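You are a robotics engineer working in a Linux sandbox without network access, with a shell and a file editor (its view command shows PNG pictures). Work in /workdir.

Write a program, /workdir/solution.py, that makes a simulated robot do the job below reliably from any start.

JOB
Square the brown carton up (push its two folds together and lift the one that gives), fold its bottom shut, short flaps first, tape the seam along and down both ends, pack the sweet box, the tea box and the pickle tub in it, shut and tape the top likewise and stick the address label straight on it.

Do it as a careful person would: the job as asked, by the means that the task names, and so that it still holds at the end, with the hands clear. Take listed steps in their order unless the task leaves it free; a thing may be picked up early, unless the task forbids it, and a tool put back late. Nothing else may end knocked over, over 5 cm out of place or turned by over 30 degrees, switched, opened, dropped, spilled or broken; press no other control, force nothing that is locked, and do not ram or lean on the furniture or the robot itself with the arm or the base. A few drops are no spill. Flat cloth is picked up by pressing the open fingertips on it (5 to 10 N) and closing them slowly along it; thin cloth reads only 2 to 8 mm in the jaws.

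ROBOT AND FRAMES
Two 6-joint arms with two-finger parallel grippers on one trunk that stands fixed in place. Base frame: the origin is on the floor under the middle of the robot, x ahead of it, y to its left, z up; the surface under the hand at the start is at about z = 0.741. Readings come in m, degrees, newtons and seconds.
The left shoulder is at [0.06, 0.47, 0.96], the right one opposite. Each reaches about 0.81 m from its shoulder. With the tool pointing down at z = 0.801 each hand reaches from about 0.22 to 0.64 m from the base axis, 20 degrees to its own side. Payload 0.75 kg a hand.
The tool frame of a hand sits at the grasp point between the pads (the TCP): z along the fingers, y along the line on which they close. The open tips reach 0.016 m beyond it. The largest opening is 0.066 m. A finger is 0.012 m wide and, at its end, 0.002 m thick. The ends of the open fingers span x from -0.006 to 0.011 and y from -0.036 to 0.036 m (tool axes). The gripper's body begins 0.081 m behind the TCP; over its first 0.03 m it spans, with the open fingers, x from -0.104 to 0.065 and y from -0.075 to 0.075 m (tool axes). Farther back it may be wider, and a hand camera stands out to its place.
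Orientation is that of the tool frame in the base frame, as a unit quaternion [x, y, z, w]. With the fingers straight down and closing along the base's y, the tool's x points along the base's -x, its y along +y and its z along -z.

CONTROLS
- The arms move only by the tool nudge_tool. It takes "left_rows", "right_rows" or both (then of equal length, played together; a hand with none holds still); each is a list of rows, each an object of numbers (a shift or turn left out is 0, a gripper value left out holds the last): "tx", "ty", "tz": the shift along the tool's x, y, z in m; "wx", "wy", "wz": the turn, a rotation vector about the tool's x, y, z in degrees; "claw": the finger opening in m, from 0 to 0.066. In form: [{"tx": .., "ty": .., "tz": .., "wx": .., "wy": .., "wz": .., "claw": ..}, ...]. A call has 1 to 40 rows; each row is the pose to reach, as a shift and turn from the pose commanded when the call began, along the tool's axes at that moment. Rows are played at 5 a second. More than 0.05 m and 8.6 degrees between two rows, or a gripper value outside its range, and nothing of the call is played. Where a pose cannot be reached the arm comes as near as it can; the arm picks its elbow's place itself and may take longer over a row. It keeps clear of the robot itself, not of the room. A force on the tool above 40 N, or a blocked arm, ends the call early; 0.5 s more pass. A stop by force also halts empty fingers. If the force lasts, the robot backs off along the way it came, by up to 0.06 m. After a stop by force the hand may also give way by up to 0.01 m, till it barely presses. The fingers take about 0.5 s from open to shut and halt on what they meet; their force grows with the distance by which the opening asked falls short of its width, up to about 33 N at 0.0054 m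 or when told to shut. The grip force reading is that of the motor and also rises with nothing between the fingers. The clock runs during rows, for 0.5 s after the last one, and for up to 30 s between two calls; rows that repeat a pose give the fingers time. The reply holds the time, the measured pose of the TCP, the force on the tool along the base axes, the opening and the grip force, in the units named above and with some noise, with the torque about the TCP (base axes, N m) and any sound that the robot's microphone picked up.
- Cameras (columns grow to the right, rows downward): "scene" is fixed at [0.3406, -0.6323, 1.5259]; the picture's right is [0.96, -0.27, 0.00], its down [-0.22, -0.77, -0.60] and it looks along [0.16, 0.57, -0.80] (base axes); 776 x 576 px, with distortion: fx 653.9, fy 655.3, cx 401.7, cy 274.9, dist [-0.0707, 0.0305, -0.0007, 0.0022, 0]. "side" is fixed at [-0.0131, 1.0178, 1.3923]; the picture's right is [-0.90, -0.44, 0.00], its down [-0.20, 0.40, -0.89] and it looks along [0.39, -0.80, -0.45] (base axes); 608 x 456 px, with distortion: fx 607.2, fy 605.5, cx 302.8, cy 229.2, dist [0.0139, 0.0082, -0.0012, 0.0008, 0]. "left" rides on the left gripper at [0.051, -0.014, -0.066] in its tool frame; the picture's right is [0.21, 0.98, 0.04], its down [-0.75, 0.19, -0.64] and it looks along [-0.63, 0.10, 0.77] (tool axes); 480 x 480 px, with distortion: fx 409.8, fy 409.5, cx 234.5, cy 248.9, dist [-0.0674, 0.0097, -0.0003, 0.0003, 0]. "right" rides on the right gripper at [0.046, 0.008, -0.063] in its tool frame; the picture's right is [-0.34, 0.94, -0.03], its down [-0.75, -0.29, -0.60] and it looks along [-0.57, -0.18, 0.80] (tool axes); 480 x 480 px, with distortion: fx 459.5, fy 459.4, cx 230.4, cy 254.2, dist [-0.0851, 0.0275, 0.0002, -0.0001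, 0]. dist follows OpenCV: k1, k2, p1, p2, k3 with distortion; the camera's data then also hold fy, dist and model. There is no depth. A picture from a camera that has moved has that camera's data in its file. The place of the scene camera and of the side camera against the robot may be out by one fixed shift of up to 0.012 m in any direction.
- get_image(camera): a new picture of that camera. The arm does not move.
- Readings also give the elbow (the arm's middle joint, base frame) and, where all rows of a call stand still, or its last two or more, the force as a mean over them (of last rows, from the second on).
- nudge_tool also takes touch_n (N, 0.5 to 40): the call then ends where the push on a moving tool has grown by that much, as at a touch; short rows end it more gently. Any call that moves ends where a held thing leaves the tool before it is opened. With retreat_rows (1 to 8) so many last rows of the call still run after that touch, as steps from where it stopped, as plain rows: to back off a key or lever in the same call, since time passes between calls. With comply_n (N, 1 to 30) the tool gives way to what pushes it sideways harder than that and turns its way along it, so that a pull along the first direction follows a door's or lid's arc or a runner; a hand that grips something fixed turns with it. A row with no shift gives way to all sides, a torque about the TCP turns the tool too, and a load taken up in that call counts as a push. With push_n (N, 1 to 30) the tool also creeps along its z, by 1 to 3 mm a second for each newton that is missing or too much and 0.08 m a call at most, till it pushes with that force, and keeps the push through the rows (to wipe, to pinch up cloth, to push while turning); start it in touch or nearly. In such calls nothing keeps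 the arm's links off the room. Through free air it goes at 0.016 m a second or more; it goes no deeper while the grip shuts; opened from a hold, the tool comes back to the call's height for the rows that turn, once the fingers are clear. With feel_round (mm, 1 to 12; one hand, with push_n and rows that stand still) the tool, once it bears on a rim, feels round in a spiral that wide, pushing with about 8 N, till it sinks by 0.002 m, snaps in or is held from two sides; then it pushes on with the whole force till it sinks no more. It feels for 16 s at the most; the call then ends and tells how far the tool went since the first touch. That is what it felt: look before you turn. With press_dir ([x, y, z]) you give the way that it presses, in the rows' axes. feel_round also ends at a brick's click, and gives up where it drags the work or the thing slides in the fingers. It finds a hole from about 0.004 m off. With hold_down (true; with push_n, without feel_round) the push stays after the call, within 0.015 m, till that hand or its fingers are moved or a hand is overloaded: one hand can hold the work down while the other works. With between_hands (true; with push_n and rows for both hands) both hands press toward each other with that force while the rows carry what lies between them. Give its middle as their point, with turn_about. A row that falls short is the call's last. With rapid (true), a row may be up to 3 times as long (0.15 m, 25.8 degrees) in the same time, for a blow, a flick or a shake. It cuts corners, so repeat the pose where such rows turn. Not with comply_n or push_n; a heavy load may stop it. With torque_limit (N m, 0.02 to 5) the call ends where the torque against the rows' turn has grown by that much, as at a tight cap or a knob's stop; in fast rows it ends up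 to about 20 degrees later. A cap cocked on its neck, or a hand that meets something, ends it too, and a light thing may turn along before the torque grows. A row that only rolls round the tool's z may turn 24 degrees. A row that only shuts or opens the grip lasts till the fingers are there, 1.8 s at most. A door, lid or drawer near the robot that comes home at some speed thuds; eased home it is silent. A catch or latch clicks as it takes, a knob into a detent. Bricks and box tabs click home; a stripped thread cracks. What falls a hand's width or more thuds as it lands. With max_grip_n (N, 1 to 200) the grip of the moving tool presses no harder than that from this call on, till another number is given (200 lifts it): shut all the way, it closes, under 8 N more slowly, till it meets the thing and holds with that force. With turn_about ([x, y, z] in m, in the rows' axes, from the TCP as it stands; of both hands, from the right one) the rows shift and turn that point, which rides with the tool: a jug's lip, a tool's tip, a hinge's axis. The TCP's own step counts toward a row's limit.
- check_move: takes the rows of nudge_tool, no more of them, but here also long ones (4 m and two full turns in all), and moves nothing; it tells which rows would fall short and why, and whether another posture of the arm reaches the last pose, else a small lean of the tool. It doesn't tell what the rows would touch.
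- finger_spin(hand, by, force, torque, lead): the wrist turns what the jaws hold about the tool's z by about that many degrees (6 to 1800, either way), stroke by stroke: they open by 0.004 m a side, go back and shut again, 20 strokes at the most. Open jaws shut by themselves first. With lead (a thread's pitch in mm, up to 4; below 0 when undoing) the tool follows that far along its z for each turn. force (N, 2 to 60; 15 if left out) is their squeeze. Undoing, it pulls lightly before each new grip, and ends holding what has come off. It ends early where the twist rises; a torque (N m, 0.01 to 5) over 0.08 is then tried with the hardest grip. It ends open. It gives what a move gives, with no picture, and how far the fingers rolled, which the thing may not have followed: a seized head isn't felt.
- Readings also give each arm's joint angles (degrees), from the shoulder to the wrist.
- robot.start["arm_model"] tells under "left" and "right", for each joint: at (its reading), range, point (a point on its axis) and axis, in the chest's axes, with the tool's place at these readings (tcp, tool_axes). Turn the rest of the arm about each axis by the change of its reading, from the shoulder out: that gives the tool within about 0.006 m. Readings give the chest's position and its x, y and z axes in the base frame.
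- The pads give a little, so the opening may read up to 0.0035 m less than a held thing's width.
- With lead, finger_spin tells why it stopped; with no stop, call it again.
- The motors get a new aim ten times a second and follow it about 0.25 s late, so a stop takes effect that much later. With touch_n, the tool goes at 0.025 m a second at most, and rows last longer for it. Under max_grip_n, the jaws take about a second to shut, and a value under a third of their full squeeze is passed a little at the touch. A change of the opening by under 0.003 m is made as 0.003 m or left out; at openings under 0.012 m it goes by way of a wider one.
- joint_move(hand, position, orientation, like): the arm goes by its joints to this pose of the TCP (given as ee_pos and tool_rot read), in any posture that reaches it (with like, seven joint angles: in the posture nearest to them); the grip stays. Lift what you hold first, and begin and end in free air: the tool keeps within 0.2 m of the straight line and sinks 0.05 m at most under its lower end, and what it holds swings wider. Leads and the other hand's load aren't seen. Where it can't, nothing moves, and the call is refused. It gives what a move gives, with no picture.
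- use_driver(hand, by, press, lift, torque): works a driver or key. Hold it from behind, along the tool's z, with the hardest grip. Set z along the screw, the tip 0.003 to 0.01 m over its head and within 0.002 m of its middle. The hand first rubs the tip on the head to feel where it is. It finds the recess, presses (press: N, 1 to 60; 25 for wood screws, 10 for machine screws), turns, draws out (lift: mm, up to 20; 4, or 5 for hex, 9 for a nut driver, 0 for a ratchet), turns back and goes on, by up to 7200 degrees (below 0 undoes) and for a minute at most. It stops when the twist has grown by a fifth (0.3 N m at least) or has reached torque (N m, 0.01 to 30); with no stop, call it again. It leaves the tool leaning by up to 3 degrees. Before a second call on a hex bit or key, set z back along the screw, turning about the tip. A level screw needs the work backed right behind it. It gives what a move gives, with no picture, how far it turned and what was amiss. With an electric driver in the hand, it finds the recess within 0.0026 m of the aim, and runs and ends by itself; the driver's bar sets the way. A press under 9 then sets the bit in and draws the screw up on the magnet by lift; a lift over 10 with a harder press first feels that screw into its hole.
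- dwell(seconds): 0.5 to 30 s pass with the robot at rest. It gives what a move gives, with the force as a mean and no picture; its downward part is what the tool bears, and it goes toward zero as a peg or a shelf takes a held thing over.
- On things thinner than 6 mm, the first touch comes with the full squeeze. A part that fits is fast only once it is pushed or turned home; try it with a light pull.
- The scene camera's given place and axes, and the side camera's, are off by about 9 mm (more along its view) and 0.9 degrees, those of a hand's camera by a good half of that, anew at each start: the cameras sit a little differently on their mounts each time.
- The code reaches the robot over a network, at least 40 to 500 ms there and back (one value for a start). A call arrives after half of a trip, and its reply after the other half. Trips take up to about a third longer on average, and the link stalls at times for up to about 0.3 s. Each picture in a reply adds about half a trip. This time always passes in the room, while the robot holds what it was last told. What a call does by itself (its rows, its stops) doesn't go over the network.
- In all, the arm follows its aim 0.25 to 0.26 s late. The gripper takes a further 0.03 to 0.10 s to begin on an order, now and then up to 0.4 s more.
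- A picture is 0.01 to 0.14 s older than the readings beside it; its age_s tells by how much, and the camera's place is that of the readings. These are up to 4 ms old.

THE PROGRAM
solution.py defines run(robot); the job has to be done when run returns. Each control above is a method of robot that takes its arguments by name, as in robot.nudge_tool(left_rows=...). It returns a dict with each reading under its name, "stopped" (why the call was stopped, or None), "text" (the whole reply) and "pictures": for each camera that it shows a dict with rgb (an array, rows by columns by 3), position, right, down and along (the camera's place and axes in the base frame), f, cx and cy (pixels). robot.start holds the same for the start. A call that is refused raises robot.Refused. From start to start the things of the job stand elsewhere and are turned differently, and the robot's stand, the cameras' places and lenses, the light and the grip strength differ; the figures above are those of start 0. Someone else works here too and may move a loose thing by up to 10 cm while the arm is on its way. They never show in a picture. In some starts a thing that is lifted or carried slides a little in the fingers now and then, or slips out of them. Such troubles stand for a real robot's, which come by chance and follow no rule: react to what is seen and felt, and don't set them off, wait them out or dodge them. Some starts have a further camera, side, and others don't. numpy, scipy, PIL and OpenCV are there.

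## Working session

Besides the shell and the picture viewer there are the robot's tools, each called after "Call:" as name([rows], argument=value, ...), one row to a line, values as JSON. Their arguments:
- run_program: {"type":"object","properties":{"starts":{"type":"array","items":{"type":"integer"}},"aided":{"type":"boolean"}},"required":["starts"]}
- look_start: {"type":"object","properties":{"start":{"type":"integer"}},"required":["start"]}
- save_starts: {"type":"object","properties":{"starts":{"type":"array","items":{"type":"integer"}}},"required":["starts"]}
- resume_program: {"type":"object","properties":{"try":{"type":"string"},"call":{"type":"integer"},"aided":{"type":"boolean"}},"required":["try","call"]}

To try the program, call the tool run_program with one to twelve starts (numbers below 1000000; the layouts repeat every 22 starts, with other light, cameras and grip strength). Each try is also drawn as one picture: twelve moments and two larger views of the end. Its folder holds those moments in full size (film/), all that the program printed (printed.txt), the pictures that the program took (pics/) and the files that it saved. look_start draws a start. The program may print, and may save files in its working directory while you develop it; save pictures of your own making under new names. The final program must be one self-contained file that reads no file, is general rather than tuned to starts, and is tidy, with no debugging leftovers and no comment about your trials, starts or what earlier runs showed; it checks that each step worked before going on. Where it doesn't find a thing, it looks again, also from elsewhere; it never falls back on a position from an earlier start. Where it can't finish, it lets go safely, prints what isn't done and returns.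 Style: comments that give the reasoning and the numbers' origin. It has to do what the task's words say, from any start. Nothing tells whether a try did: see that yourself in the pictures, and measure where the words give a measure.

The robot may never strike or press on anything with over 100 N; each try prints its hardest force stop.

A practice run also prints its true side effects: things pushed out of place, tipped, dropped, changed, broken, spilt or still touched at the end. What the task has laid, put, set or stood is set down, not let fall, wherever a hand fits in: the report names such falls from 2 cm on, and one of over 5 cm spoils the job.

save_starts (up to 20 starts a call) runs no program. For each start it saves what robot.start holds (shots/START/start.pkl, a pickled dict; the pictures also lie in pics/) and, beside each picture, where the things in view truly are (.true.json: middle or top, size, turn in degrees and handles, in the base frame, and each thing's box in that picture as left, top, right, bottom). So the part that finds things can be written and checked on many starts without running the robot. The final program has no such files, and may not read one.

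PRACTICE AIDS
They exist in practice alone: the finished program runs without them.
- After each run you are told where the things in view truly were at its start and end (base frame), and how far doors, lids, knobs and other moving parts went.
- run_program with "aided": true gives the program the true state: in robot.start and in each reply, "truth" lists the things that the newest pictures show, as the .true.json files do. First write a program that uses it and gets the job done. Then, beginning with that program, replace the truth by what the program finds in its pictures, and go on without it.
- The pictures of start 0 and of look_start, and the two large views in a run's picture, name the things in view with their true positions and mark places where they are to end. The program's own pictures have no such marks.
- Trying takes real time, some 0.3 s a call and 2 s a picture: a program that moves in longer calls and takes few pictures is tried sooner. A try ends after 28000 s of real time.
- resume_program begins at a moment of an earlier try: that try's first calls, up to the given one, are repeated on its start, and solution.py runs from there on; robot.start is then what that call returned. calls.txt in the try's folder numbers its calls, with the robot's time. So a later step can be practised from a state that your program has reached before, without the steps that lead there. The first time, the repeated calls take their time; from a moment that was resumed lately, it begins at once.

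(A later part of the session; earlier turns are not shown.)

```bash
cd /workdir && cat src/b_arm.py src/c_things.py
```

```text
# ======================================================================== moving

SAG = np.radians([0, .16, .13, 1., .15, 0])       # how far the soft joints yield, per N m
GIVE = np.radians([.67, .3, .23, .8, .26, 1.])    # the same under a push, which the motors do not offset
ROW_KEYS = ('tx', 'ty', 'tz', 'wx', 'wy', 'wz')


class Arm:
    """One arm's state. Poses are true ones: the readings, corrected by `errors`."""

    def __init__(self, hand):
        self.hand = hand
        # Joint offsets (6, rad), shift and tilt of the arm's foot (3 + 3), and of its camera (3 + 3).
        self.errors = np.zeros(18)
        self.drag = np.zeros(6)         # -1..1: which way each joint's friction last held it back
        self.trim = np.zeros(3)         # added to the aim where the hand came to rest beside it
        self.carry(False)

    def carry(self, holding, load=(), weight=(0., TIP)):
        """Note what the hand holds: its boxes, and its weight (N) with the point where that acts, in tool axes."""
        self.holding, self.load, self.weight = holding, load, weight

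    def foot(self):
        base = shoulder(self.hand)
        return Pose(base + self.errors[6:9], from_vec(self.errors[9:12])) @ Pose(-base)

    def pose_at(self, q):
        return self.foot() @ chain(self.hand, q + self.errors[:6])[0]

    def solve(self, pose, flip):
        q = inverse(self.hand, self.foot().inv() @ pose, flip)
        return None if q is None else q - self.errors[:6]

    def read(self, reply):
        self.q = np.radians(np.delete(reply[self.hand + '_joint angles'], 2))
        self.reading = Pose(reply[self.hand + '_ee_pos'], chain(self.hand, self.q)[0].R)
        self.force = np.array(reply.get(self.hand + '_mean force', reply[self.hand + '_ft_force']))
        self.width = reply[self.hand + '_width']

    @property
    def pose(self):
        # The position is read more finely than the joint angles are.
        return self.pose_at(self.q).shifted(self.reading.p - chain(self.hand, self.q)[0].p)

    def order_for(self, q, ease=1.):
        """The pose to order so that the joints, which sag and stick, come to rest at q."""
        self.drag = ease * np.clip(self.drag + np.degrees(q - self.aim_q) / .4, -1, 1)
        self.aim_q = q
        torque = gravity_torques(self.hand, q)
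        friction = np.radians([.2, .12 + .064 * abs(torque[1]), .36, .16, .14, .24])
        lift = GIVE * push_torques(self.hand, q, self.weight[0] * UP, self.weight[1])
        return chain(self.hand, q - SAG * torque + lift + self.drag * friction)[0]

    @property
    def flipped(self):
        return self.aim_q[4] + self.errors[4] < 0

    def pressing(self, pose, force, at=TIP):
        """The aim under which the soft arm stays at `pose` while its point `at` exerts `force`."""
        q = self.solve(pose, self.flipped)
        if q is None:
            raise Failed(f'the {self.hand} arm does not reach')
        return self.pose_at(q + GIVE * push_torques(self.hand, q, force, at))

    def take_stock(self):
        """After a stop the robot orders the pose that it measures, and sags from there."""
        self.aim, self.aim_q, self.drag, self.trim = self.pose, self.q, np.zeros(6), np.zeros(3)
        self.order = self.order_for(self.q)

    def follow(self, poses, flip):
        """Joint angles along the poses in one posture, or None where it does not reach them smoothly."""
        path = []
        for pose in poses:
            q = self.solve(pose, flip)
            # A straight wrist or elbow is avoided: there a small step needs a large turn of the joints.
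            if q is None or (q < JOINT_LOW + .05).any() or (q > JOINT_HIGH - .05).any() or abs(q[4]) < .12 or q[2] < .5:
                return None
            if path and np.abs(q - path[-1]).max() > .9:
                return None
            path.append(q)

    def clearance(self, q, opening, solids, finger_solids=None, load=None):
        """The least gap between the arm and the solids. The fingers may be given solids of their own."""
        tool, joints, _ = chain(self.hand, q + self.errors[:6])
        tool = self.foot() @ tool
        links = link_points(joints)
        gaps = solids.distance(np.concatenate([links, tool @ BODY_POINTS]))
        gaps[:len(links)] -= LINK_RADIUS
        near = finger_points(round(opening, 3))
        if load is not None:
            near = np.concatenate([near, load])
        return float(min(gaps.min(), (finger_solids or solids).distance(tool @ near).min()))

    def boxes(self, q=None, opening=None):
        q = self.q if q is None else q
        own = arm_boxes(self.hand, q + self.errors[:6], self.width if opening is None else opening)
        return [b.moved(self.foot()) for b in own] + [b.moved(self.pose_at(q)) for b in self.load]


class Body:
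    """Both arms: straight moves by rows, and moves by the joints round what is in the way."""

    def __init__(self, robot):
        self.robot = robot
        self.left, self.right = self.arms = Arm('left'), Arm('right')
        self.things = {}                # name: boxes of all that the arms have to keep clear of
        self.scene_errors = np.zeros(6)     # shift and tilt of the scene camera
        self.chance = np.random.default_rng(0)
        self.heard = ''                 # the sounds since this was last emptied
        self.note(robot.start)
        for arm in self.arms:
            arm.take_stock()

    def note(self, reply):
        self.reply = reply
        self.heard += str(reply.get('heard') or '')
        for arm in self.arms:
            arm.read(reply)
            if reply.get('stopped'):
                arm.take_stock()
        return not reply.get('stopped')

    def other(self, arm):
        return self.right if arm is self.left else self.left

    def solids(self, arm=None, without=(), extra=()):
        """What stands in the room; for an arm, the other arm as well."""
        boxes = TRUNK + [b for name, bs in self.things.items() if name not in without for b in bs] + list(extra)
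        return Solids(boxes + (self.other(arm).boxes() if arm else []))

    def play(self, rows, claws, ease=1., **options):
        """Play one pose a row for each arm in `rows`. False if the robot stopped early."""
        first, count = 0, len(next(iter(rows.values())))
        while first < count:
            angles = {arm: [arm.solve(pose.shifted(arm.trim), arm.flipped)
                            for pose in poses[first:first + 40]] for arm, poses in rows.items()}
            if any(q is None or (q < JOINT_LOW).any() or (q > JOINT_HIGH).any() for path in angles.values() for q in path):
                raise Failed('an arm does not reach')
            call = {}
            for arm, path in angles.items():
                start = arm.order.inv()
                steps = [start @ arm.order_for(q, ease) for q in path]
                arm.order, arm.aim = arm.order @ steps[-1], rows[arm][first + len(path) - 1]
                call[arm.hand + '_rows'] = [
                    dict(zip(ROW_KEYS, [*s.p.tolist(), *np.degrees(to_vec(s.R)).tolist()])) for s in steps]
                if claws.get(arm) is not None:
                    for row, claw in zip(call[arm.hand + '_rows'], np.broadcast_to(claws[arm], count)[first:]):
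                        row['claw'] = float(claw)
            if self.note(self.robot.nudge_tool(**call, **options)):
                first += 40
                continue
            # Card that slides off both fingers is reported as lost even if the hand only pushed it.
            stop = re.search(r'in row (\d+) \((\w+) hand\): the held thing left', self.reply['stopped'])
            if not stop or getattr(self, stop[2]).holding:
                return False
            first += int(stop[1])
            self.move_both({arm: [poses[first - 1]] for arm, poses in rows.items()}, rest=0)
        return True

    def move(self, arm, poses, step=.025, turn=7., rest=1, claw=None, **options):
        """Go straight through the poses. `rest` rows at the end let the lagging arm arrive."""
        poses = between([arm.aim] + (poses if isinstance(poses, list) else [poses]), step, turn)[1:]
        return self.play({arm: poses + poses[-1:] * rest}, {arm: claw}, **options)

    def move_both(self, ways, step=.025, turn=7., rest=1, **options):
        """As move, for both arms in step; `ways` gives each as many poses."""
        rows = {arm: [arm.aim] for arm in ways}
        for goals in zip(*ways.values()):
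            pairs = [(rows[arm][-1], goal) for arm, goal in zip(ways, goals)]
            n = max(len(between(pair, step, turn)) - 1 for pair in pairs)
            for arm, (a, b) in zip(ways, pairs):
                rows[arm] += [a.toward(b, k / n) for k in range(1, n + 1)]
        return self.play({arm: r[1:] + r[-1:] * rest for arm, r in rows.items()}, {}, **options)

    def grip(self, arm, opening, **options):
        self.move(arm, arm.aim, rest=3, claw=opening, **options)
        return arm.width

    def settle(self, *arms):
        """Take out most of what the hands, in free air, still lie off their aims."""
        for arm in arms:
            arm.trim = np.clip(arm.trim + .75 * (arm.aim.p - arm.pose.p), -.012, .012)
        self.move_both({arm: [arm.aim] for arm in arms})

    def wait(self, seconds):
        self.note(self.robot.dwell(seconds=seconds))

    def route(self, arm, goal, margin):
        """Joint angles to pass on the way to `goal`: none, or the shortest free one of many random detours."""
        solids, load, start = self.solids(arm), skin_of(arm.load), arm.q
        lever = np.array([.6, .6, .45, .2, .25, .14]) + (.1 if arm.load else 0)    # metres swept per radian

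        def gap(q):
            return arm.clearance(q, arm.width, solids, load=load)

        ends = [(q, gap(q) - .002) for q in (start, goal)]

        def free(a, b):
            n = int(norm((b - a) * lever) / .02) + 2
            for k in sorted(range(1, n + 1), key=lambda k: -(k & -k)):      # coarse steps first
                q = a + (b - a) * k / n
                # The ends may lie nearer to things than the margin; it grows with the way from them.
                if gap(q) < min(margin, *(g + .12 * norm((q - end) * lever) for end, g in ends)):
                    return False
            return True

        def detour(q):
            return np.clip(q + self.chance.normal([0, -.3, -.1, 0, 0, 0], [.3, .25, .3, .4, .4, .4]) * self.chance.uniform(.2, 1.5),
                           JOINT_LOW + .1, JOINT_HIGH - .1)

        if free(start, goal):
            return []
        for count in (40, 200, 600):
            ways = [[detour(start + (goal - start) * self.chance.random())] for _ in range(count)]
            ways += [[detour(start), detour(goal)] for _ in range(count)]
            ways = [w for w in ways if all(q[2] > .5 and abs(q[4]) > .1 and chain(arm.hand, q)[1][3, 0] > .1 for q in w)]
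            for way in sorted(ways, key=lambda w: np.linalg.norm(np.diff([start, *w, goal], axis=0) * lever, axis=1).sum()):
                if all(free(a, b) for a, b in zip([start, *way], [*way, goal])):
                    return way
        raise NoRoom(f'no free way for the {arm.hand} arm')

    def go(self, arm, goal, margin=.03):
        """Move by the joints, through free air, to the joint angles `goal`."""
        arm.trim = np.zeros(3)
        for q in self.route(arm, goal, margin) + [goal]:
            self.swing(arm, q)

    def swing(self, arm, q, depth=0):
        start = arm.aim_q = arm.q
        order = arm.order_for(q)
        try:
            reply = self.robot.joint_move(hand=arm.hand, position=order.p.tolist(), like=np.insert(np.degrees(q), 2, 0).tolist(),
                                          orientation=Rotation.from_matrix(order.R).as_quat().tolist())
        except self.robot.Refused as refusal:
            # joint_move refuses ways that bulge or sink much; their halves do so less.
            if depth == 3:
                raise Failed(f'the {arm.hand} arm cannot go on: {refusal}')
            self.swing(arm, (start + q) / 2, depth + 1)
            self.swing(arm, q, depth + 1)
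            return
        arm.aim, arm.order = arm.pose_at(q), order
        if not self.note(reply):
            raise Failed(f'the {arm.hand} arm was stopped on its way')

    def park(self, arm):
        """Fold the arm up over its own side of the trunk, out of the other's way."""
        self.go(arm, np.radians([5, -35, 105, 0, 85, 0]))

    def choose(self, move, ignored=(), alone=False, enough=.02):
        """The best option of a move that the arm can follow, as (joint angles, poses, ...).

        Costs count in metres of clearance, and more clearance than `enough` earns nothing.
        """
        arm, best, best_score = getattr(self, move.hand), None, -np.inf
        solids = [self.solids(None if alone else arm, (*ignored, *move.ignores, *more)) for more in ((), move.touches)]
        load = skin_of(move.load)
        for option in sorted(move.options, key=lambda o: o[0]):
            if enough - option[0] <= best_score:
                break
            poses = between(option[1], .04, 12.)
            for flip in (False, True):
                path = arm.follow(poses, flip)
                if path is None:
                    continue
                cost = option[0] + .0005 * np.abs(path[0] - arm.q).max() + .02 * max(0., .45 - np.abs(path[:, 4]).min())
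                gap = enough
                for q in path[::-1]:
                    gap = min(gap, arm.clearance(q, move.opening, *solids, load))
                    if gap < move.least or gap - cost <= best_score:
                        break
                else:
                    best, best_score = (path, *option[1:]), gap - cost
        if best is None:
            raise NoRoom(f'the {arm.hand} arm finds no room for its move')
        return best

    def begin(self, move, margin=.025, **options):
        """Bring the hand, opened as the move needs it, to where the move begins. Gives (poses, ...)."""
        arm = getattr(self, move.hand)
        path, *chosen = self.choose(move, **options)
        if not arm.holding and abs(arm.width - move.opening) > .003:
            self.grip(arm, move.opening)
        self.go(arm, path[0], margin)
        return chosen


class Move:
    """The ways in which a hand can do something, as options of (cost, poses, ...).

    The whole arm may come near the things that it `ignores`; the fingers and their load may
    also come near those that it `touches`. To all else the gap is to be `least` or more.
    """

    def __init__(self, hand, opening, options, ignores=(), touches=(), load=(), least=.003):
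        self.hand, self.opening, self.options = hand, opening, options
        self.ignores, self.touches, self.load, self.least = ignores, touches, load, least


# ======================================================================== the things

# The carton is a stock size: inside length and width, board, flap length, gap beside a flap.
LENGTH, WIDTH, BOARD, FLAP, SLOT = .21, .15, .004, .075, .0035
FRONT, RIGHT, BACK, LEFT = range(4)
BOTTOM, TOP = -1, 1
SPAN = (LENGTH, WIDTH, LENGTH, WIDTH)
CREASE = (.0505, .0465, .0505, .0465)       # from mid-height; the short flaps fold under the long ones
LID = CREASE[FRONT] + BOARD / 2             # outside of the shut top or bottom


class Carton:
    """The carton's shape. Its pose is in the middle of the front wall's inside, the wall that
    lies on the table at first: x to the right, y to the carton's top, z into the carton."""

    def __init__(self, pose, corner=2.):
        self.pose, self.corner = pose, corner           # corner: 2 degrees when flat, 90 when square
        self.flaps = {(k, end): 0. for k in range(4) for end in (BOTTOM, TOP)}

    def edge(self, k):
        """The middle of the crease at which wall k begins."""
        side = WIDTH * np.array([cosd(self.corner), 0, sind(self.corner)])
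        return self.pose @ (EX * LENGTH * (.5 if k % 4 in (1, 2) else -.5) + side * (k % 4 > 1))

    @property
    def middle(self):
        return (self.edge(0) + self.edge(2)) / 2

    def wall(self, k):
        """x along the wall, y to the top, z inward."""
        a, b, y = self.edge(k), self.edge(k + 1), self.pose.R[:, 1]
        x = unit(b - a)
        z = np.cross(x, y)
        return Pose((a + b) / 2 - z * BOARD / 2, np.column_stack([x, y, z]))

    def flap(self, k, end, angle=None):
        """x along the crease, y from there along the flap, z to its inner side."""
        angle = self.flaps[k, end] if angle is None else angle
        return self.wall(k) @ Pose((0, end * CREASE[k], 0), np.diag([end, end, 1.]) @ rot(EX, angle))

    def wall_box(self, k):
        return Box(self.wall(k), (-SPAN[k] / 2, SPAN[k] / 2), (-CREASE[k], CREASE[k]), (-BOARD / 2, BOARD / 2))

    def flap_box(self, k, end, angle=None):
        return Box(self.flap(k, end, angle), (SLOT - SPAN[k] / 2, SPAN[k] / 2 - SLOT), (0, FLAP), (-BOARD / 2, BOARD / 2))

    def boxes(self, without=()):
        return ([self.wall_box(k) for k in range(4) if k not in without]
                + [self.flap_box(*key) for key in self.flaps if key not in without])

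    def at(self, pose, corner=None):
        moved = Carton(pose, corner or self.corner)
        moved.flaps = dict(self.flaps)
        return moved

    @property
    def upper(self):
        return TOP if self.pose.R[2, 1] > 0 else BOTTOM

    def facing(self, direction):
        """The upper flap on that side."""
        return min(range(4), key=lambda k: self.wall(k).R[:, 2] @ direction), self.upper

    @property
    def lid(self):
        """In the middle between the upper creases, x along the seam and away from the left arm."""
        return placed(self.middle + UP * CREASE[FRONT], wrap(azimuth(self.pose.R[:, 0]) + 60, 180) - 60)


def standing(spot, corner=90., upper=BOTTOM):
    """The carton on its open top flaps or on its shut bottom, with its middle over the spot and its seam along the spot's x."""
    along = spot.R[:, 0]
    carton = Carton(Pose(R=np.column_stack([along, upper * UP, np.cross(along, upper * UP)])), corner)
    carton.pose = carton.pose.shifted(spot.p + UP * (LID if upper == TOP else CREASE[FRONT] + FLAP) - carton.middle)
    if upper == TOP:
        carton.flaps.update({(k, BOTTOM): 90. for k in range(4)})
    return carton


def block(x, y, z):
    return np.array(list(itertools.product(x, y, z)))


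def disc(centre, radius):
    return np.array([centre + radius * heading(a) for a in range(0, 360, 12)])


def drum(pose, radius, z):
    """A cylinder as four boxes."""
    return [Box(pose @ placed((0, 0, 0), a), (-.96 * radius, .96 * radius), (-.38 * radius, .38 * radius), z) for a in (0, 45, 90, 135)]


class Thing:
    """A loose thing, known by its colour. Its pose lies on the table under its middle."""

    period = 360.               # the turn after which it looks the same
    size_doubt = .003           # how far its size may be from the usual one
    roughness = .0028           # and its outline from the simple shape

    def __init__(self, name, colour, size):
        self.name, self.colour, self.size, self.pose = name, colour, np.array(size), None
        self.area = size[0] * size[1]

    def boxes(self, pose=None):
        x, y, z = self.size
        return [Box(pose or self.pose, (-x / 2, x / 2), (-y / 2, y / 2), (0, z))]


class Packet(Thing):
    period = 180.

    def corners(self, size):
        return block((-.5, .5), (-.5, .5), (0, 1)) * size


class Tub(Thing):
    period = 30.

    def corners(self, size):
        return np.concatenate([disc(UP * size[2] * h, size[0] * r) for h, r in ((0, .45), (.75, .5), (1, .5))])

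    def boxes(self, pose=None):
        return drum(pose or self.pose, self.size[0] / 2, (0, self.size[2]))


class Label(Thing):
    """The label on its feeder; x points from its free end to the feeder's back."""

    period, size_doubt = 180., .0003

    def corners(self, size):
        return block((-.5, .5), (-.5, .5), (1,)) * size

    def boxes(self, pose=None):
        return [Box(pose or self.pose, (-.035, .087), (-.061, .061), (0, self.size[2])),
                Box(pose or self.pose, (-.057, 0), (-.038, .038), self.size[2] + np.array([-.002, 0]))]


class Gun(Thing):
    """The tape gun, lying on its side; x runs from the handle to the nose. Its red parts are the hub and the handle."""

    roughness = .0036

    def corners(self, size):
        return np.concatenate([disc(np.array([.037, .0095, .056]), .037), block((-.153, -.03), (-.026, -.008), (.016, .043))])

    def boxes(self, pose=None):
        pose = pose or self.pose
        return [Box(pose, (-.153, -.02), (-.027, -.007), (.012, .046)), Box(pose, (.09, .153), (-.062, .02), (0, .058)),
                *drum(pose @ Pose((.037, .0095, 0)), .055, (0, .055))]


def leaflet_sheet(x):
    """An A3 sheet that leans back, given by the middle and the heading of its lower edge, and the table's height."""
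    return [Box(Pose((x[0], x[1], x[3]), rot(UP, x[2]) @ rot(EY, -62)), (0, .297), (-.21, .21), (0, .001))]


def table_top(x):
    """Given by its near left corner, the heading of its left edge and its height."""
    return [Box(placed((x[0], x[1], x[3]), x[2]), (0, .6), (-1.15, 0), (-.001, 0))]
```

```bash
cd /workdir && cat src/e_find.py && cat dev.py && cat an/bench.py
```

```text
# ======================================================================== finding the things

TABLE = .741                    # the table's height as the task gives it, until it has been measured
FLAT = Carton(Pose(UP * BOARD))
FLAT_TOP = FLAT.boxes(without=[FRONT, RIGHT, *itertools.product((FRONT, RIGHT), (BOTTOM, TOP))])

# How far the robot's readings are expected to be out, in the order of Arm.errors, and the scene camera's.
ARM_DOUBT = np.concatenate([np.radians([.6, .6, .6, 3, 3, 3]), [.003] * 3, np.radians([.5] * 3), [.005] * 3, np.radians([.4] * 3)])
SCENE_DOUBT = np.concatenate([[.01] * 3, np.radians([1] * 3)])
# Swerve, dip and roll of the views that calibrate an arm. They differ widely, so that each joint's error shows.
SURVEY = ((-25, 60, 40), (30, 42, 100), (0, 80, 160), (-45, 38, 200), (30, 50, 260), (-30, 60, 330))


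def flat_top(x):
    """The upper layer of the flat carton; x is its place and turn, then its height and two tilts."""
    x = np.concatenate([x, [TABLE, 0, 0][len(x) - 3:]])
    pose = Pose((x[0], x[1], x[3]), rot(UP, x[2]) @ from_vec(np.radians([x[4], x[5], 0])))
    return [b.moved(pose) for b in FLAT_TOP]


def flat_in_view(view, guess, counts):
    """Where the flat carton seems to lie to a camera that is not calibrated, and its edges there; or None."""
    spans = (.032, .032, 8)
    x = [*scan([view], flat_top, around(guess, spans, counts), spans), TABLE]
    x = search([view], flat_top, x, (.012, .012, 2, .024), 9)[0]
    x, share, edges = polish([view], flat_top, [*x, 0, 0], (.03, .03, 6, .03, 6, 6), reaches=(12, 8, 5, 3, 2))
    return (x[:3], edges[0]) if share > .45 else None


def calibrate(body, sightings, views):
    """Fit the errors of both arms and of the cameras, so that all views show the same flat carton.

    Gives the carton's place and the views that agree with it.
    """
    first = np.append(np.median([x for x, _ in sightings], axis=0), TABLE)
    doubt = np.concatenate([ARM_DOUBT, ARM_DOUBT, SCENE_DOUBT, [.1, .1, 20, .01]])
    edges = [e for _, e in sightings]

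    def shape(z):
        body.left.errors, body.right.errors, body.scene_errors, change = np.split(z * doubt, [18, 36, 42])
        for view in views:
            view.place()
        return flat_top(first + change)

    def misses(z):
        plates = shape(z)
        return np.concatenate([e.misses(plates) for e in edges] + [1.5 * z])

    z = np.zeros(len(doubt))
    for scale, reach in ((20, 0), (3, 0), (1, 6), (1, 3), (.7, 2)):
        z = least_squares(misses, z, loss='soft_l1', f_scale=scale, max_nfev=6).x
        if reach:
            plates = shape(z)
            edges = [Edges(view, plates, reach).match() for view in views]
    return first + (z * doubt)[42:], [e.view for e in edges if e.share(plates) > .45]


class Bench:
    """What is known of the table and of the things on it."""

    def __init__(self, body):
        self.body, self.sight, self.height = body, Sight(body), TABLE
        # The usual sizes; the true ones are measured.
        self.goods = [Packet('sweet box', 'pink', (.1, .055, .036)), Packet('tea box', 'green', (.081, .05, .04)),
                      Tub('pickle tub', 'yellow', (.056, .056, .043))]
        self.label = Label('address label', 'white', (.114, .076, .075))
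        self.gun = Gun('tape gun', 'red', (.07, .06, .055))

    def enter(self, thing, pose):
        thing.pose = pose
        self.body.things[thing.name] = thing.boxes()

    def enter_carton(self, carton):
        self.carton = carton
        self.body.things['carton'] = carton.boxes()
        return carton

    def patches(self, thing, views):
        """(view, outline, middle, area) of the patches that may belong to the thing."""
        top = self.height + thing.size[2]
        taken = self.body.solids(without=[name for name in self.body.things if name == thing.name or name not in ('leaflet', 'counter', 'tape gun')])
        return [(view, *patch) for view in views for patch in self.sight.patches(view, thing.colour, top)
                if .15 < patch[2] / thing.area < 4.5 and taken.distance(np.array([[*patch[1], top]]))[0] > .005]

    def fit(self, thing, patches, guess, doubt):
        """The pose near the guess (x, y, yaw) that explains the patches there, the usual miss, and how much was seen."""
        def corners(x):
            return placed((x[0], x[1], self.height), x[2]) @ thing.corners(x[3:])

        radius = np.linalg.norm(thing.corners(thing.size)[:, :2], axis=1).max() + .01
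        near = [patch for patch in patches if norm(patch[2] - guess[:2]) < radius]
        sightings = [(view, np.concatenate([patch[1] for patch in group])) for view, group in itertools.groupby(near, lambda patch: patch[0])]
        if not sightings:
            return None, 1., 0.
        blinds = [b for name, boxes in self.body.things.items() if name not in (thing.name, 'table', 'counter') for b in boxes]
        x, miss, seen = fit_outline(sightings, corners, [*guess, *thing.size], [*doubt, *[thing.size_doubt] * 3], blinds)
        return placed((x[0], x[1], self.height), x[2]), miss, seen

    def spot(self, thing, views):
        """Find the thing anywhere in the views and note its place; False if they do not show it well."""
        patches = self.patches(thing, views)

        def support(middle):
            return sum(max([min(area / thing.area, 1) for v, _, m, area in patches if v is view and norm(m - middle) < .04] + [0])
                       for view in views)

        fits, tried = [], []
        for middle in sorted((patch[2] for patch in patches), key=support, reverse=True):
            if len(tried) < 4 and all(norm(middle - m) > .04 for m in tried):
                tried.append(middle)
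                fits += [self.fit(thing, patches, [*middle, yaw], (.1, .1, 200)) for yaw in np.arange(-60, min(thing.period - 60, 90), 60)]
        fits = [(seen * (.004 - miss), pose) for pose, miss, seen in fits if miss < thing.roughness and seen > .7]
        if fits:
            pose = max(fits, key=lambda fit: fit[0])[1]
            self.enter(thing, placed(pose.p, wrap(azimuth(pose.R[:, 0]), thing.period)))
        return bool(fits)

    def confirm(self, thing, view):
        """Whether a close view shows the thing about where it is thought to be. Its place is refined by that."""
        pose, miss, seen = self.fit(thing, self.patches(thing, [view]), [*thing.pose.p[:2], azimuth(thing.pose.R[:, 0])], (.01, .01, 5))
        if miss < thing.roughness and seen > .3:
            self.enter(thing, pose)
        return thing.pose is pose

    def seek(self, thing, arm, views=()):
        """Look for the thing where it was last, then from higher up and all over the table."""
        if views and self.spot(thing, views):
            return
        looks = [(arm, thing.pose.p + UP * thing.size[2], *way) for way in ((.3, 0, 65), (.42, 25, 55))] if thing.pose else []
        for hand in (arm, self.body.other(arm)):
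            looks += [(hand, np.array([x, y * SIDE[hand.hand], self.height]), .45, swerve, 60)
                      for x, y, swerve in ((.42, .2, -20), (.55, .1, 20), (.35, .05, 0), (.5, .4, 0), (.4, .6, 0))]
        for look in looks:
            with suppress(NoRoom):
                if self.spot(thing, [self.sight.look(*look)]):
                    return
        raise Failed(f'the {thing.name} is nowhere to be seen')

    def track(self, views, shift=.015, corners=None, flaps=None):
        """Fit the carton's place to the views; also its corner and some flaps, each within the given (least, most) angles."""
        last, flaps = self.carton, flaps or {}
        unsure = [4 + list(last.flaps).index(key) for key in flaps]
        sure = [k for k in range(12) if k not in unsure]

        def carton_at(x):
            carton = last.at(last.pose, x[3])
            carton.pose = carton.pose.shifted(level(last.middle - carton.middle)).turned(UP, x[2], last.middle).shifted([x[0], x[1], x[4]])
            carton.flaps.update(zip(flaps, x[5:]))
            return carton

        def shape(x):
            return carton_at(x).boxes()

        def best(seeds, spans, count, only):
            return max((search(views, shape, x, spans, count, only=only) for x in seeds), key=lambda found: found[1])[0]

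        low, high = corners or (last.corner, last.corner)
        x = np.array([0, 0, 0, (low + high) / 2, 0, *(np.mean(angles) for angles in flaps.values())])
        spans = np.array([.016, .016, 7, min(8, (high - low) / 2), 0] + [0] * len(flaps))
        n = int(np.ceil(shift / .016))
        x = best(around(x, spans, [n, n, min(n, 3), int((high - low) / 16.1) + 1] + [1] * (len(x) - 4)), spans, 7, sure)
        x = best([x], .35 * spans, 7, sure)
        for k, (low, high) in enumerate(flaps.values()):
            swing = 10. * np.eye(len(x))[5 + k]
            x = best([x + swing * step for step in np.linspace(low - high, high - low, int((high - low) / 16) + 2) / 20], swing, 11, [unsure[k]])
        x, share, _ = polish(views, shape, x, [*spans[:4], .002] + [10] * len(flaps), reaches=(5, 3, 2))
        self.share = share
        return self.enter_carton(carton_at(x)) if share > .33 else None

    def watch(self, arms, shift=.015, corners=None, flaps=None):
        """Find the carton with the scene camera and those of the given arms; failing that, from other sides and farther round."""
        for distance, swerve, dip in ((.36, 0, 55), (.42, 30, 50), (.5, -20, 60)):
            views = []
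            for arm in arms:
                with suppress(NoRoom):
                    views.append(self.sight.look(arm, self.carton.middle + .02 * UP, distance, swerve, dip))
            if self.track(views + [self.sight.picture()], shift, corners, flaps):
                return self.carton
            shift = min(4 * shift, .11)
        raise Failed('the carton is not to be seen as it should be')

    def find_flat(self):
        """A first, rough sight of the flat carton."""
        middle = np.array([.43, -.16, TABLE])
        for arm, distance in ((None, 0), (self.body.right, .55), (self.body.left, .55), (self.body.right, .45)):
            with suppress(NoRoom):
                view = self.sight.look(arm, middle - .06 * EY, distance, 0, 70) if arm else self.sight.picture()
                if sighting := flat_in_view(view, [*middle[:2], -90], (6, 7, 5)):
                    return sighting[0]
        raise Failed('the carton is nowhere to be seen')

    def survey(self):
        """Look at the flat carton from many sides, calibrate the robot on it, and find everything else."""
        body, sight = self.body, self.sight
        # Until the things are known, the hands keep above the low ones and before the leaflet.
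        body.things = {'table': [Box(Pose(), (.15, 1.2), (-1, 1), (.6, .84))], 'leaflet': [Box(Pose(), (.5, 1.2), (-1, .1), (.6, 1.02))]}
        for attempt in range(3):
            guess, views, overviews = self.find_flat(), [], []
            middle = placed((*guess[:2], TABLE), guess[2]) @ [WIDTH / 2, 0, 0]
            body.things['leaflet'] = [Box(Pose(), (middle[0] + .17, 1.2), (-1, .1), (.6, 1.02))]
            for arm, targets in ((body.left, [(.42, .3, TABLE)]), (body.right, [middle - .33 * EY])):
                with suppress(NoRoom):
                    overviews += [sight.look(arm, np.array(target), .5, 0, 75) for target in targets]
            overviews.append(sight.picture())
            for arm in (body.right, body.left):
                for swerve, dip, roll in SURVEY[::1 if arm.q[5] > 0 else -1]:
                    with suppress(NoRoom):
                        views.append(sight.look(arm, middle, .38 + .03 * attempt, swerve, dip, roll))
                with suppress(NoRoom):
                    overviews.append(sight.look(arm, middle + [.03, .3 * SIDE[arm.hand], 0], .48, 0, 62))
            views += [view for view in overviews if not view.arm] + [sight.picture()]
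            sightings = [s for view in views if (s := flat_in_view(view, guess, (3, 3, 2)))]
            if len(sightings) > 6:
                x, good = calibrate(body, sightings, views)
                if all(sum(view.arm is arm for view in good) >= 3 for arm in body.arms) and len(good) > .7 * len(sightings):
                    break
        else:
            raise Failed('the pictures of the flat carton do not agree')
        for arm in body.arms:
            arm.take_stock()
        views = list(dict.fromkeys(good + overviews))
        for view in views:
            view.place()
        self.height = x[3]
        self.enter_carton(Carton(placed((x[0], x[1], x[3] + BOARD), x[2])))
        self.find_furniture(views, x)
        sight.learn_colours(views, np.concatenate([b.pose @ (block((-.6, 0, .6), (-.6, 0, .6), (1,)) * b.half) for b in flat_top(x)]),
                            self.table @ block(np.arange(.02, .45, .013), np.arange(-.5, -.02, .03), (0,)))
        self.seek(self.gun, body.right, views)
        for thing in (self.label, *self.goods):
            self.seek(thing, body.left, views)

    def find_furniture(self, views, flat):
        """The table's near and left edges, and the leaflet that stands behind the carton."""
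        def find(shape, guess, counts, looks):
            spans = (.03, .03, 5, 0)
            x = scan(views, shape, around([*guess, self.height], spans, (*counts, 1)), spans, looks)
            return polish(views, shape, x, spans, looks)[:2]

        x, share = find(table_top, (.26, .37, 0), (5, 7, 3), warm)
        self.dbg = [x, share]
        self.table = placed((x[0], x[1], self.height), x[2])
        self.body.things['table'] = [Box(Pose(), (.1, 1.3), (-1.2, 1), (.6, self.height))]
        # Things lie on the counter to the left, too.
        self.body.things['counter'] = [Box(self.table, (0, .7), (-.01, .5), (0, .055))]
        x, share = find(leaflet_sheet, (flat[0] + .25, flat[1] - .09, 0), (5, 8, 5), pale)
        self.dbg += [x, share]
        foot = placed((x[0], x[1], self.height), x[2])
        self.body.things['leaflet'] = [Box(foot @ Pose(R=rot(EY, -62)), (0, .3), (-.212, .212), (-.16, .002))]
"""from dev import * : loads the sources into this namespace (offline analysis)"""
import sys,glob,os
_src=''.join(open(f).read() for f in sorted(glob.glob('/workdir/src/[a-z]_*.py'))+['/workdir/src/dbg.py'])
_cwd=os.getcwd(); os.makedirs('/tmp/mock',exist_ok=True); os.chdir('/tmp/mock'); exec(compile(_src,'src','exec')); os.chdir(_cwd)
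def ck(run,n):
    return unp(glob.glob(f'/workdir/runs/{run}*/ck/{n}.pkl')[0])
def runlog(run): return pickle.load(open(glob.glob(f'/workdir/runs/{run}'+('' if run[-1]=='/' else '*')+'/log.pkl')[0],'rb'))
say=print
import json
def truth(n):
    T={}
    for f in glob.glob(f'/workdir/shots/{n}/pics/*.true.json'):
        for t in json.load(open(f))['things']: T[t['name']]=t
    return T
def shot(n): return pickle.load(open(f'/workdir/shots/{n}/start.pkl','rb'))
LAY=pickle.load(open('/workdir/an/lay.pkl','rb'))
class Rb:
    def __init__(s,start): s.start=start
def views_of(run,upto=10**9):
    """body and the Views of a run"""
    L=runlog(run); b=Body(Rb(L[0]['reply'])); V=[]
    for e in L[1:upto]:
        if e['kind']=='get_image':
            (c,p),=e['reply']['pictures'].items(); v=View(p,b,getattr(b,c,None)); v.n=e['n']; v.truth={t['name']:t for t in e['reply'].get('truth') or []}; V.append(v)
        else: b.note(e['reply'])
    return b,V
def shot_view(n):
    s=shot(n); b=Body(Rb(s)); return b,View(s['pictures']['scene'],b)
def mont(ims,cols,w,name='/workdir/v/a.png'):
    ims=[cv2.resize(i,(w,int(w*i.shape[0]/i.shape[1])),interpolation=cv2.INTER_AREA) for i in ims]; h=max(i.shape[0] for i in ims)
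    ims=[np.pad(i,((0,h-i.shape[0]),(0,0),(0,0))) for i in ims]; ims+=[ims[0]*0]*(-len(ims)%cols)
    cv2.imwrite(name,np.vstack([np.hstack(ims[i:i+cols]) for i in range(0,len(ims),cols)])[...,::-1])
np.set_printoptions(precision=2,suppress=True,linewidth=200)
from dev import *
FURN=pickle.load(open('/workdir/an/furn.pkl','rb'))
FIX={7:(.2,.25,0),11:(.27,.28,-14),21:(.33,.38,-12)}
def bench(k):
    T=LAY[k]; b=Body(Rb(shot(0))); B=Bench(b); Z=B.height; x=FIX.get(k,FURN[k][1]); B.table=placed((x[0],x[1],Z),x[2])
    b.things['table']=[Box(Pose(),(.1,1.3),(-1.2,1),(.6,Z))]; b.things['counter']=[Box(B.table,(0,.7),(-.01,.5),(0,.055))]
    x=FURN[k][2]; b.things['leaflet']=[Box(placed((x[0],x[1],Z),x[2])@Pose(R=rot(EY,-62)),(0,.3),(-.212,.212),(-.16,.002))]
    P=lambda n,d=0:placed(np.r_[T[n]['centre'][:2],Z],T[n]['yaw']+d)
    flat=Carton(P('brown carton').shifted(UP*BOARD))
    for g in B.goods: g.size=np.array(T[g.name]['size']); B.enter(g,P(g.name))
    B.enter(B.label,P('address label',90)); B.enter(B.gun,P('red tape gun') if 'red tape gun' in T else placed(np.r_[(flat.pose@[.39,0,0])[:2],Z],T['brown carton']['yaw']+100))
    B.carton=flat; b.things['carton']=flat.boxes()
    return b,B
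```

```bash
cd /workdir && cat src/f_moves.py
```

```text
# ======================================================================== the moves

CARD = ('carton',)
FRONT_TIP, REAR_TIP = np.array([.010, 0, .0155]), np.array([-.001, 0, .0155])     # corners of the fingers' ends


def lifted(pose, height):
    return pose.shifted(UP * height)


def outer_tip(R, outward):
    """The end of that open finger which lies toward `outward`."""
    return TIP + EY * OPEN / 2 * np.sign(R[:, 1] @ outward)


# ------------------------------------------------------------------------ squaring up

FLAT_MIDDLE = Pose((WIDTH / 2, 0, -BOARD))


def sliding(flat, spot):
    """The flat carton's poses on its way to lie with its middle on the spot."""
    return [(flat.pose @ FLAT_MIDDLE).toward(spot, t) @ FLAT_MIDDLE.inv() for t in np.linspace(0, 1, 5)]


def lies_at(flat, spot):
    here = flat.pose @ FLAT_MIDDLE
    return norm(spot.p - here.p) < .015 and spot.angle_to(here) < 5


def dragging(flat, spot, hand):
    """Fingertips, pressed on both ends of the flat carton, take it along."""
    options = []
    for across, dip, roll in itertools.product((0, -.1, .1), (80, 70, 62, 55), (180, 90, -90)):
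        points = [pose @ [WIDTH / 2 - SIDE[hand] * .155, across, .005] for pose in sliding(flat, spot)]
        way = [with_tip(point, pointing(point - shoulder(hand), dip, roll)) for point in points]
        options.append((abs(across) * .05 - dip * 4e-4, [lifted(way[0], .035), *way, lifted(way[-1], .035)]))
    return Move(hand, 0., options, CARD, ['table'])


def stopping(flat):
    """The left fingertips stand on the table before the left fold; if the hand has to swerve, only one of them meets it."""
    along, options = unit(level(flat.pose.R[:, 0])), []
    for dip, swerve, (roll, tip) in itertools.product((68, 60, 54), (0, 25, -25), ((0, FRONT_TIP), (180, REAR_TIP))):
        R = pointing(rot(UP, swerve) @ along, dip, roll)
        stop = with_tip(flat.edge(0) - BOARD * along + .001 * UP, R, tip + (outer_tip(R, along) - TIP) * bool(swerve))
        options.append(((68 - dip) * 5e-4 + abs(swerve) * 4e-4, [lifted(stop, .04), stop]))
    return Move('left', OPEN, options, CARD, ['table'])


def popping(flat):
    """The right fingertips push the right fold toward the left one and take it up in an arc."""
    along = unit(level(flat.pose.R[:, 0]))
    options = []
    for dip, roll, tip in ((73, 0, FRONT_TIP), (66, 0, FRONT_TIP), (80, 0, FRONT_TIP), (73, 180, REAR_TIP), (62, 180, REAR_TIP)):
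        way = [with_tip(flat.edge(0) + along * (r * cosd(up) - BOARD) + UP * (BOARD + r * sind(up)), pointing(-along, dip, roll), tip)
               for r, up in ((.372, 0), (.35, 0), (.34, 10), (.31, 22))]
        options.append((abs(dip - 73) * 4e-4 + roll * 2e-5, [lifted(way[0], .04), *way]))
    return Move('right', OPEN, options, CARD, ['table'])


def bent(spot, corner):
    """The standing tube with that corner, its diagonal from fold to fold kept along the spot's x."""
    skew = azimuth([LENGTH + WIDTH * cosd(corner), WIDTH * sind(corner)])
    return standing(spot @ placed((np.interp(corner, [33, 93], [.05, 0]), 0, .006), -skew), corner)


def holding_tube(spot, roll, slant):
    """The right hand's hold on the back bottom flap, in that flap's axes. It slants so as to reach farther."""
    flap = bent(spot, 33).flap(BACK, BOTTOM)
    return flap.inv() @ Pose(flap @ [0, .063, 0], pointing(-flap.R[:, 2], 90, roll) @ rot(EY, -slant * np.sign(roll)))


def raising(lying, spot):
    """The right hand takes the upper bottom flap of the lying tube, stands the tube up and follows its bending."""
    options = []
    for roll, slant, dip in itertools.product((90, -90), (35, 50, 20, 0), (35, 45, 55, 65)):
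        hold = holding_tube(spot, roll, slant)
        ends = [bent(spot, corner).flap(BACK, BOTTOM) @ hold for corner in (33, 60, 90, 120, 150)]
        way = []
        if lying:
            # The gripper is too wide to come level to a flap so near the table.
            take = Pose(lying.flap(BACK, BOTTOM) @ [0, .063, -.003], pointing(lying.pose.R[:, 1], dip, roll) @ rot(EY, -slant * np.sign(roll)))
            shift = ends[0].p + .014 * UP - take.p
            way = [take.shifted(-.035 * lying.pose.R[:, 1])] + [
                Pose(take.p + shift * [t, t, sind(90 * t)], take.toward(ends[0], t).R) for t in np.linspace(0, 1, 6)]
        options.append((abs(slant - 35) * 3e-4 + (dip - 35) * 8e-4, way + ends, hold))
    return Move('right', .04, options, CARD)


def pushing_wall(tube, dip, roll, gap=0.):
    """Shut fingers on the left wall, near the left fold, pointing at the other fold but for 15 degrees."""
    return with_tip(tube.wall(LEFT) @ [.05, -.015, -BOARD - gap], pointing(rot(UP, -15) @ (tube.edge(2) - tube.edge(0)), dip, roll))


def bending(spot, tube=None):
    options = []
    for dip, roll in itertools.product((14, 25), (0, 180)):
        first = pushing_wall(tube or bent(spot, 33), dip, roll, .02)
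        options.append((dip * 2e-4 + roll * 1e-5, [first] + [pushing_wall(bent(spot, c), dip, roll) for c in (60, 90, 120, 150)], (dip, roll)))
    return Move('left', 0., options, CARD)


def carrying(carton, goal, hand, walls, lift):
    """A hand takes the open carton by the upright flap of one of these walls and sets it down as `goal`."""
    options = []
    for (k, wall), roll, slant in itertools.product(enumerate(walls), (90, -90), (0, 20, -20)):
        flap = carton.flap(wall, carton.upper)
        take = Pose(flap @ [0, .058, 0], pointing(flap.R[:, 2], 90, roll) @ rot(EY, slant))
        leave = goal.pose @ carton.pose.inv() @ take
        options.append((k * .004 + abs(slant) * 2e-4,
                        [lifted(take, .045), take, lifted(take, lift), lifted(leave, lift), leave, lifted(leave, .045)]))
    return Move(hand, .03, options, CARD)


# ------------------------------------------------------------------------ folding flaps
# A flap is named by `side`, the unit vector from the lid's middle to its wall, in the lid's axes.

FOLD = np.arange(0, 91, 10.)
SPRING = 42.                # degrees by which a crease springs back


def is_short(side):
    return abs(side[0]) > .5


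def on_flap(lid, side, angle, out, along=0.):
    """The point on the flap's outer face that lies `out` from its crease."""
    crease = side * (LENGTH + BOARD) / 2 - UP * BOARD + EY * along if is_short(side) else side * (WIDTH + BOARD) / 2 + EX * along
    return lid @ (crease + out * (cosd(angle) * UP - sind(angle) * side) + BOARD / 2 * (cosd(angle) * side + sind(angle) * UP))


def folding_force(lid, side, angle, out, rest=0.):
    """What bends the flap so far. A short crease gives at 0.3 to 0.4 N m: after 10 degrees when new, later once it has been bent."""
    torque = (.3 + .1 * abs(angle) / 90) * (1 if is_short(side) else LENGTH / WIDTH)
    share = np.clip((angle - rest) / (SPRING + 10 if abs(rest) > 15 else 10), -1, 1)
    return -torque * share / out * lid.R @ (cosd(angle) * side + sind(angle) * UP)


def creasing(lid):
    """The left hand folds the near short flap of the tube that the right hand holds. Its two fingers square the tube."""
    options = []
    for dip, roll in itertools.product((32, 40), (0, 180)):
        way = [with_tip(on_flap(lid, -EX, f, np.interp(f, [0, 90], [.058, .052]), .027), pointing(lid.R[:, 0], dip, roll)) for f in FOLD]
        options.append((dip * 3e-4, [way[0].shifted(-.045 * lid.R[:, 0]), *way]))
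    return Move('left', OPEN, options, CARD)


def near_short(lid):
    options = []
    for dip, swerve in itertools.product((35, 42), (0, -12)):
        way = [with_tip(on_flap(lid, -EX, f, .052, -.008), lid.R @ pointing(heading(swerve), dip, 180), FRONT_TIP - .002 * EX) for f in FOLD]
        options.append((dip * 4e-4 - swerve * 4e-4, [way[0].shifted(-.025 * lid.R[:, 0]), *way]))
    return Move('left', .03, options, CARD)


def far_short(lid):
    """One open finger draws the far short flap down; then each finger stands on one of the short flaps."""
    options = []
    for dip, swerve in itertools.product((76, 70, 64), (0, 10, -10)):
        R = lid.R @ pointing(heading(90 + swerve), dip)
        way = [with_tip(on_flap(lid, EX, f, np.interp(f, [0, 90], [.062, .069]), -.016 + (76 - dip) * .001), R, outer_tip(R, lid.R[:, 0]))
               for f in FOLD[:-1]]
        span = with_tip(lid @ [0, -.016 + (76 - dip) * .0005, -BOARD / 2], R)
        options.append(((76 - dip) * 8e-4 + abs(swerve) * 4e-4, [way[0].shifted(lid.R @ [.02, 0, .04]), *way, span]))
    return Move('right', OPEN, options, CARD)


def long_fold(rest):
    """Angles and distances from the crease at which to push a long flap. While it leans outward, only its edge can be reached."""
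    angles = np.linspace(min(rest, 0), 90, 12)
    return list(zip(angles, np.interp(angles, [-25, 0, 40, 90], [.07, .06, .06, .054])))


def far_long(lid, rest):
    options = []
    for dip, swerve in itertools.product((58, 52), (0, -10)):
        way = [with_tip(on_flap(lid, EY, f, out, -.075) + lid.R[:, 1] * np.interp(f, [-45, 0], [.009, 0]),
                        lid.R @ pointing(heading(swerve - 20 * cosd(max(f, 0))), dip - 12 * cosd(max(f, 0)), 180), FRONT_TIP)
               for f, out in long_fold(rest)]
        options.append(((58 - dip) * 1e-3 - swerve * 6e-4, [way[0].shifted(.022 * lid.R[:, 1]), *way]))
    return Move('left', 0., options, CARD)


def near_long(lid, rest):
    options = []
    for along, dip, swerve, roll in itertools.product((-.04, -.02, 0), (62, 52), (0, 15), (0, 180)):
        way = [with_tip(on_flap(lid, -EY, f, max(out, .06), along) - lid.R[:, 1] * np.interp(f, [-45, 0], [.006, 0]),
                        lid.R @ pointing(heading(90 + swerve), np.interp(f, [-45, 0, 90], [35, dip - 10, dip]), roll)) for f, out in long_fold(rest)]
        options.append((along * .2 - dip * 2e-4 + swerve * 2e-4, [way[0].shifted(-.022 * lid.R[:, 1]), *way]))
    return Move('right', 0., options, CARD)


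SPLAY = np.arange(20, -81, -10.)


def splayed(spot):
    carton = standing(spot, upper=TOP)
    carton.flaps.update({(FRONT, TOP): -45., (BACK, TOP): -45.})
    return carton


def splaying(lid, hand):
    """Shut fingers hook a long flap outward."""
    side, options = EY * SIDE[hand], []
    for swerve, dip, roll in itertools.product((0, 20, 40, -20), (68, 58), (0, 180)):
        R = lid.R @ pointing(rot(UP, swerve * SIDE[hand]) @ -side, dip, roll)
        way = [with_tip(on_flap(lid, side, f, .058) - .006 * lid.R @ (cosd(f) * side + sind(f) * UP), R) for f in SPLAY]
        options.append((abs(swerve) * 1e-4 + roll * 1e-5 - dip * 5e-4, [lifted(way[0], .05), *way]))
    return Move(hand, 0., options, CARD)


def pressing_lid(lid, hand, x, y, opening, dips):
    """Both fingertips on the shut lid, from the hand's own side."""
    presses = [(abs(swerve) * 1e-4 + roll * 2e-5 + k * .003,
                with_tip(lid @ [x, y, BOARD / 2], lid.R @ pointing(heading(SIDE[hand] * (swerve - 90)), dip, roll)))
               for swerve in (0, 20, 40, -20) for roll in (0, 180) for k, dip in enumerate(dips)]
    return Move(hand, opening, [(cost, [lifted(press, .035), press]) for cost, press in presses], CARD)


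# ------------------------------------------------------------------------ taping

# In the gun's axes: the middle of its roller, and the hand's hold. The hand slants along the
# handle, so that the gun's half kilogram cannot turn it between the pads.
ROLLER, ROLLER_RADIUS = np.array([.140, -.049, .029]), .012
GUN_HOLD = Pose((-.036, -.017, .029), pointing(EX, 46))
END = LENGTH / 2 + BOARD            # outside of an end wall, along the seam


def taking_gun(gun):
    """Where the wrist cannot turn to the handle's heading, the closing jaws turn the gun the rest of the way."""
    holds = [(abs(turn) * 1e-3, (gun.pose @ GUN_HOLD).turned(UP, turn, gun.pose @ GUN_HOLD.p)) for turn in (0, 5, -5, 10, -10, 15, -15, 20, -20)]
    return Move('right', .04, [(cost, [lifted(hold.back(.07), .05), hold.back(.04), hold, lifted(hold.back(.03), .04)]) for cost, hold in holds], touches=['tape gun', 'table'], least=-.003)


def rolling(lid, x, z, slope):
    """The hand's pose with the roller at (x, z) over the seam. At slope 0 the gun points along the seam, at 90 down."""
    R = axes_zx(-lid.R[:, 1], lid.R @ [cosd(slope), 0, -sind(slope)])
    return Pose(lid @ [x, 0, z] - R @ ROLLER, R) @ GUN_HOLD


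def taping(lid, gun):
    wall, top = END + ROLLER_RADIUS, BOARD / 2 + ROLLER_RADIUS
    options = [((108 - far) * 4e-4 + (near - 25) * 8e-4, [rolling(lid, *at) for at in (
        (wall + .02, -.046, far), (wall, -.046, far), (wall, 0, far), (END, top, 85), (.04, top, 85), (-.078, top, 60), (-END, top, 35),
        (-wall, 0, near), (-wall, -.058, near), (-wall, -.058, 55), (-wall - .03, -.04, 55))], far, near)
        for far in (108, 100, 94) for near in (25, 32)]
    return Move('right', .022, options, CARD, load=gun.boxes(GUN_HOLD.inv()))


# ------------------------------------------------------------------------ turning over

def turning(start, goal, hand):
    """The hands squeeze the long walls, lift the carton, roll it over and set it down.

    The shut left fingers are only a pivot. The open right ones turn the carton, and they
    hold it by friction only while they stand nearly square to the wall.
    """
    below, above = start.lid.shifted(-UP * (CREASE[FRONT] + .01)), goal.lid.shifted(-UP * (CREASE[FRONT] - .01))
    high = below.toward(above, .5)
    high = lifted(high, below.p[2] + .085 - high.p[2])
    stages = ([(below, 0, 10), (lifted(below, .03), 0, 4)] + [(high, roll, 0) for roll in range(0, 181, 15)]
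              + [(lifted(above, .05), 180, 0), (lifted(above, .012), 180, 8), (lifted(above, -.002), 180, 10)])
    if hand == 'left':
        manners = [((swerve + dip) * 5e-4, [pointing(heading(swerve - 90), dip, 180)] * len(stages)) for swerve in (18, 30, 42) for dip in (18, 28)]
    else:
        manners = [(abs(first) * 2e-4, [rot(EX, -dip) @ rot(EY, first + way_round * roll) @ pointing(EY, 0) for _, roll, dip in stages])
                   for way_round in (1, -1) for first in (0, 20, -20)]
    options = []
    for cost, turns in manners:
        way = [with_tip(axle @ (EY * SIDE[hand] * (WIDTH / 2 + BOARD + .001)), axle.R @ R) for (axle, _, _), R in zip(stages, turns)]
        options.append((cost, [way[0].back(.025), *way, way[-1].back(.025)], [-SIDE[hand] * axle.R[:, 1] for axle, _, _ in stages]))
    return Move(hand, 0. if hand == 'left' else OPEN, options, CARD)


# ------------------------------------------------------------------------ goods and label

GENTLE = 10.                            # N: holds the goods, and light cartons bear it
TAKING_DIPS = (75, 62, 50, 40)          # the flatter the hand, the farther it reaches


def good_hold(good, dip):
    """The hand's hold in the axes of a packet or tub: across its width, the camera toward the arm."""
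    return with_tip(UP * (good.size[2] - .019) + EX * .012 * cosd(dip), pointing(EX, dip, 180))


def alike(good, pose):
    """All poses in which the thing looks as it does in this one."""
    return [pose @ placed((0, 0, 0), turn) for turn in np.arange(0, 360, good.period)]


def taking(good, pose, hand, dip):
    holds = [same @ good_hold(good, dip) for same in alike(good, pose)]
    return Move(hand, OPEN, [(0, [lifted(hold, .07), hold]) for hold in holds], [good.name], ['table'], least=0.)


def packing(lid, good, place, dips=(78, 72, 66)):
    """Place -1 and 1 are the carton's ends, 0 its middle. The goods go along the right wall, which leaves room for the camera.

    The gripper is nearly as wide as the carton is long, so it leans to set a packet down at an end, on its inner edge first.
    """
    options = []
    for dip, play, lean in itertools.product(dips, (.007, .016, .028), (20, 24) if place else (0,)):
        floor = lid @ [place * (.038 + good.size[1] / 2), (good.size[0] - WIDTH) / 2 + play, BOARD * (.5 + abs(place)) - 2 * CREASE[FRONT]]
        low = (placed(floor, azimuth(-lid.R[:, 1])) @ good_hold(good, dip)).turned(lid.R[:, 1], -place * lean, floor - lid.R[:, 0] * place * good.size[1] / 2)
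        over = low.shifted(lid.R @ [-place * .012, .006, .06])
        options.append((lean * 2e-4 - dip * 2e-4, [over.shifted(lid.R @ [-place * .02, .02, .13]), over, low], dip))
    return Move('left', good.size[1], options, [good.name], ['table'], least=0.)


PINCH = .016            # how far the fingers reach over the label's free end
LABEL_SIDE = .03        # the leaflet shows it beside the seam, lengthwise


def label_axes(pitch, swerve, roll):
    """Tool axes, in the label's, with the jaws' faces parallel to its width."""
    return rot(EY, pitch) @ pointing(heading(swerve), 0, roll)


def taking_label(label, hand):
    """The jaws close on the label's free end, from above and below, and peel it off backward and upward."""
    options = []
    for pitch, swerve, roll in itertools.product((15, 25), range(-60, 61, 15), (90, -90)):
        pinch = label.pose @ with_tip(np.array([PINCH - label.size[0] / 2, 0, label.size[2]]), label_axes(pitch, swerve, roll))
        out = -label.pose.R[:, 0]
        options.append((pitch * 3e-4 + abs(swerve) * 4e-4, [pinch.shifted(.025 * out), pinch, pinch.shifted(.03 * out + .04 * UP)], swerve, roll))
    return Move(hand, .024, options, touches=[label.name])


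def laying_label(lid, hand, swerve, roll):
    """The label's far end touches down first; the hand then swings down about it."""
    options = [(abs(pitch - 30) * 4e-4, [lid @ with_tip(np.array([.057 - .096 * cosd(up), LABEL_SIDE, .004 + .096 * sind(up) + over]), label_axes(pitch, swerve, roll))
                                         for up, over in ((43, .04), (43, 0), (33, 0), (23, 0), (13, 0), (3, 0))]) for pitch in (30, 36)]
    return Move(hand, 0., options, touches=CARD)
```

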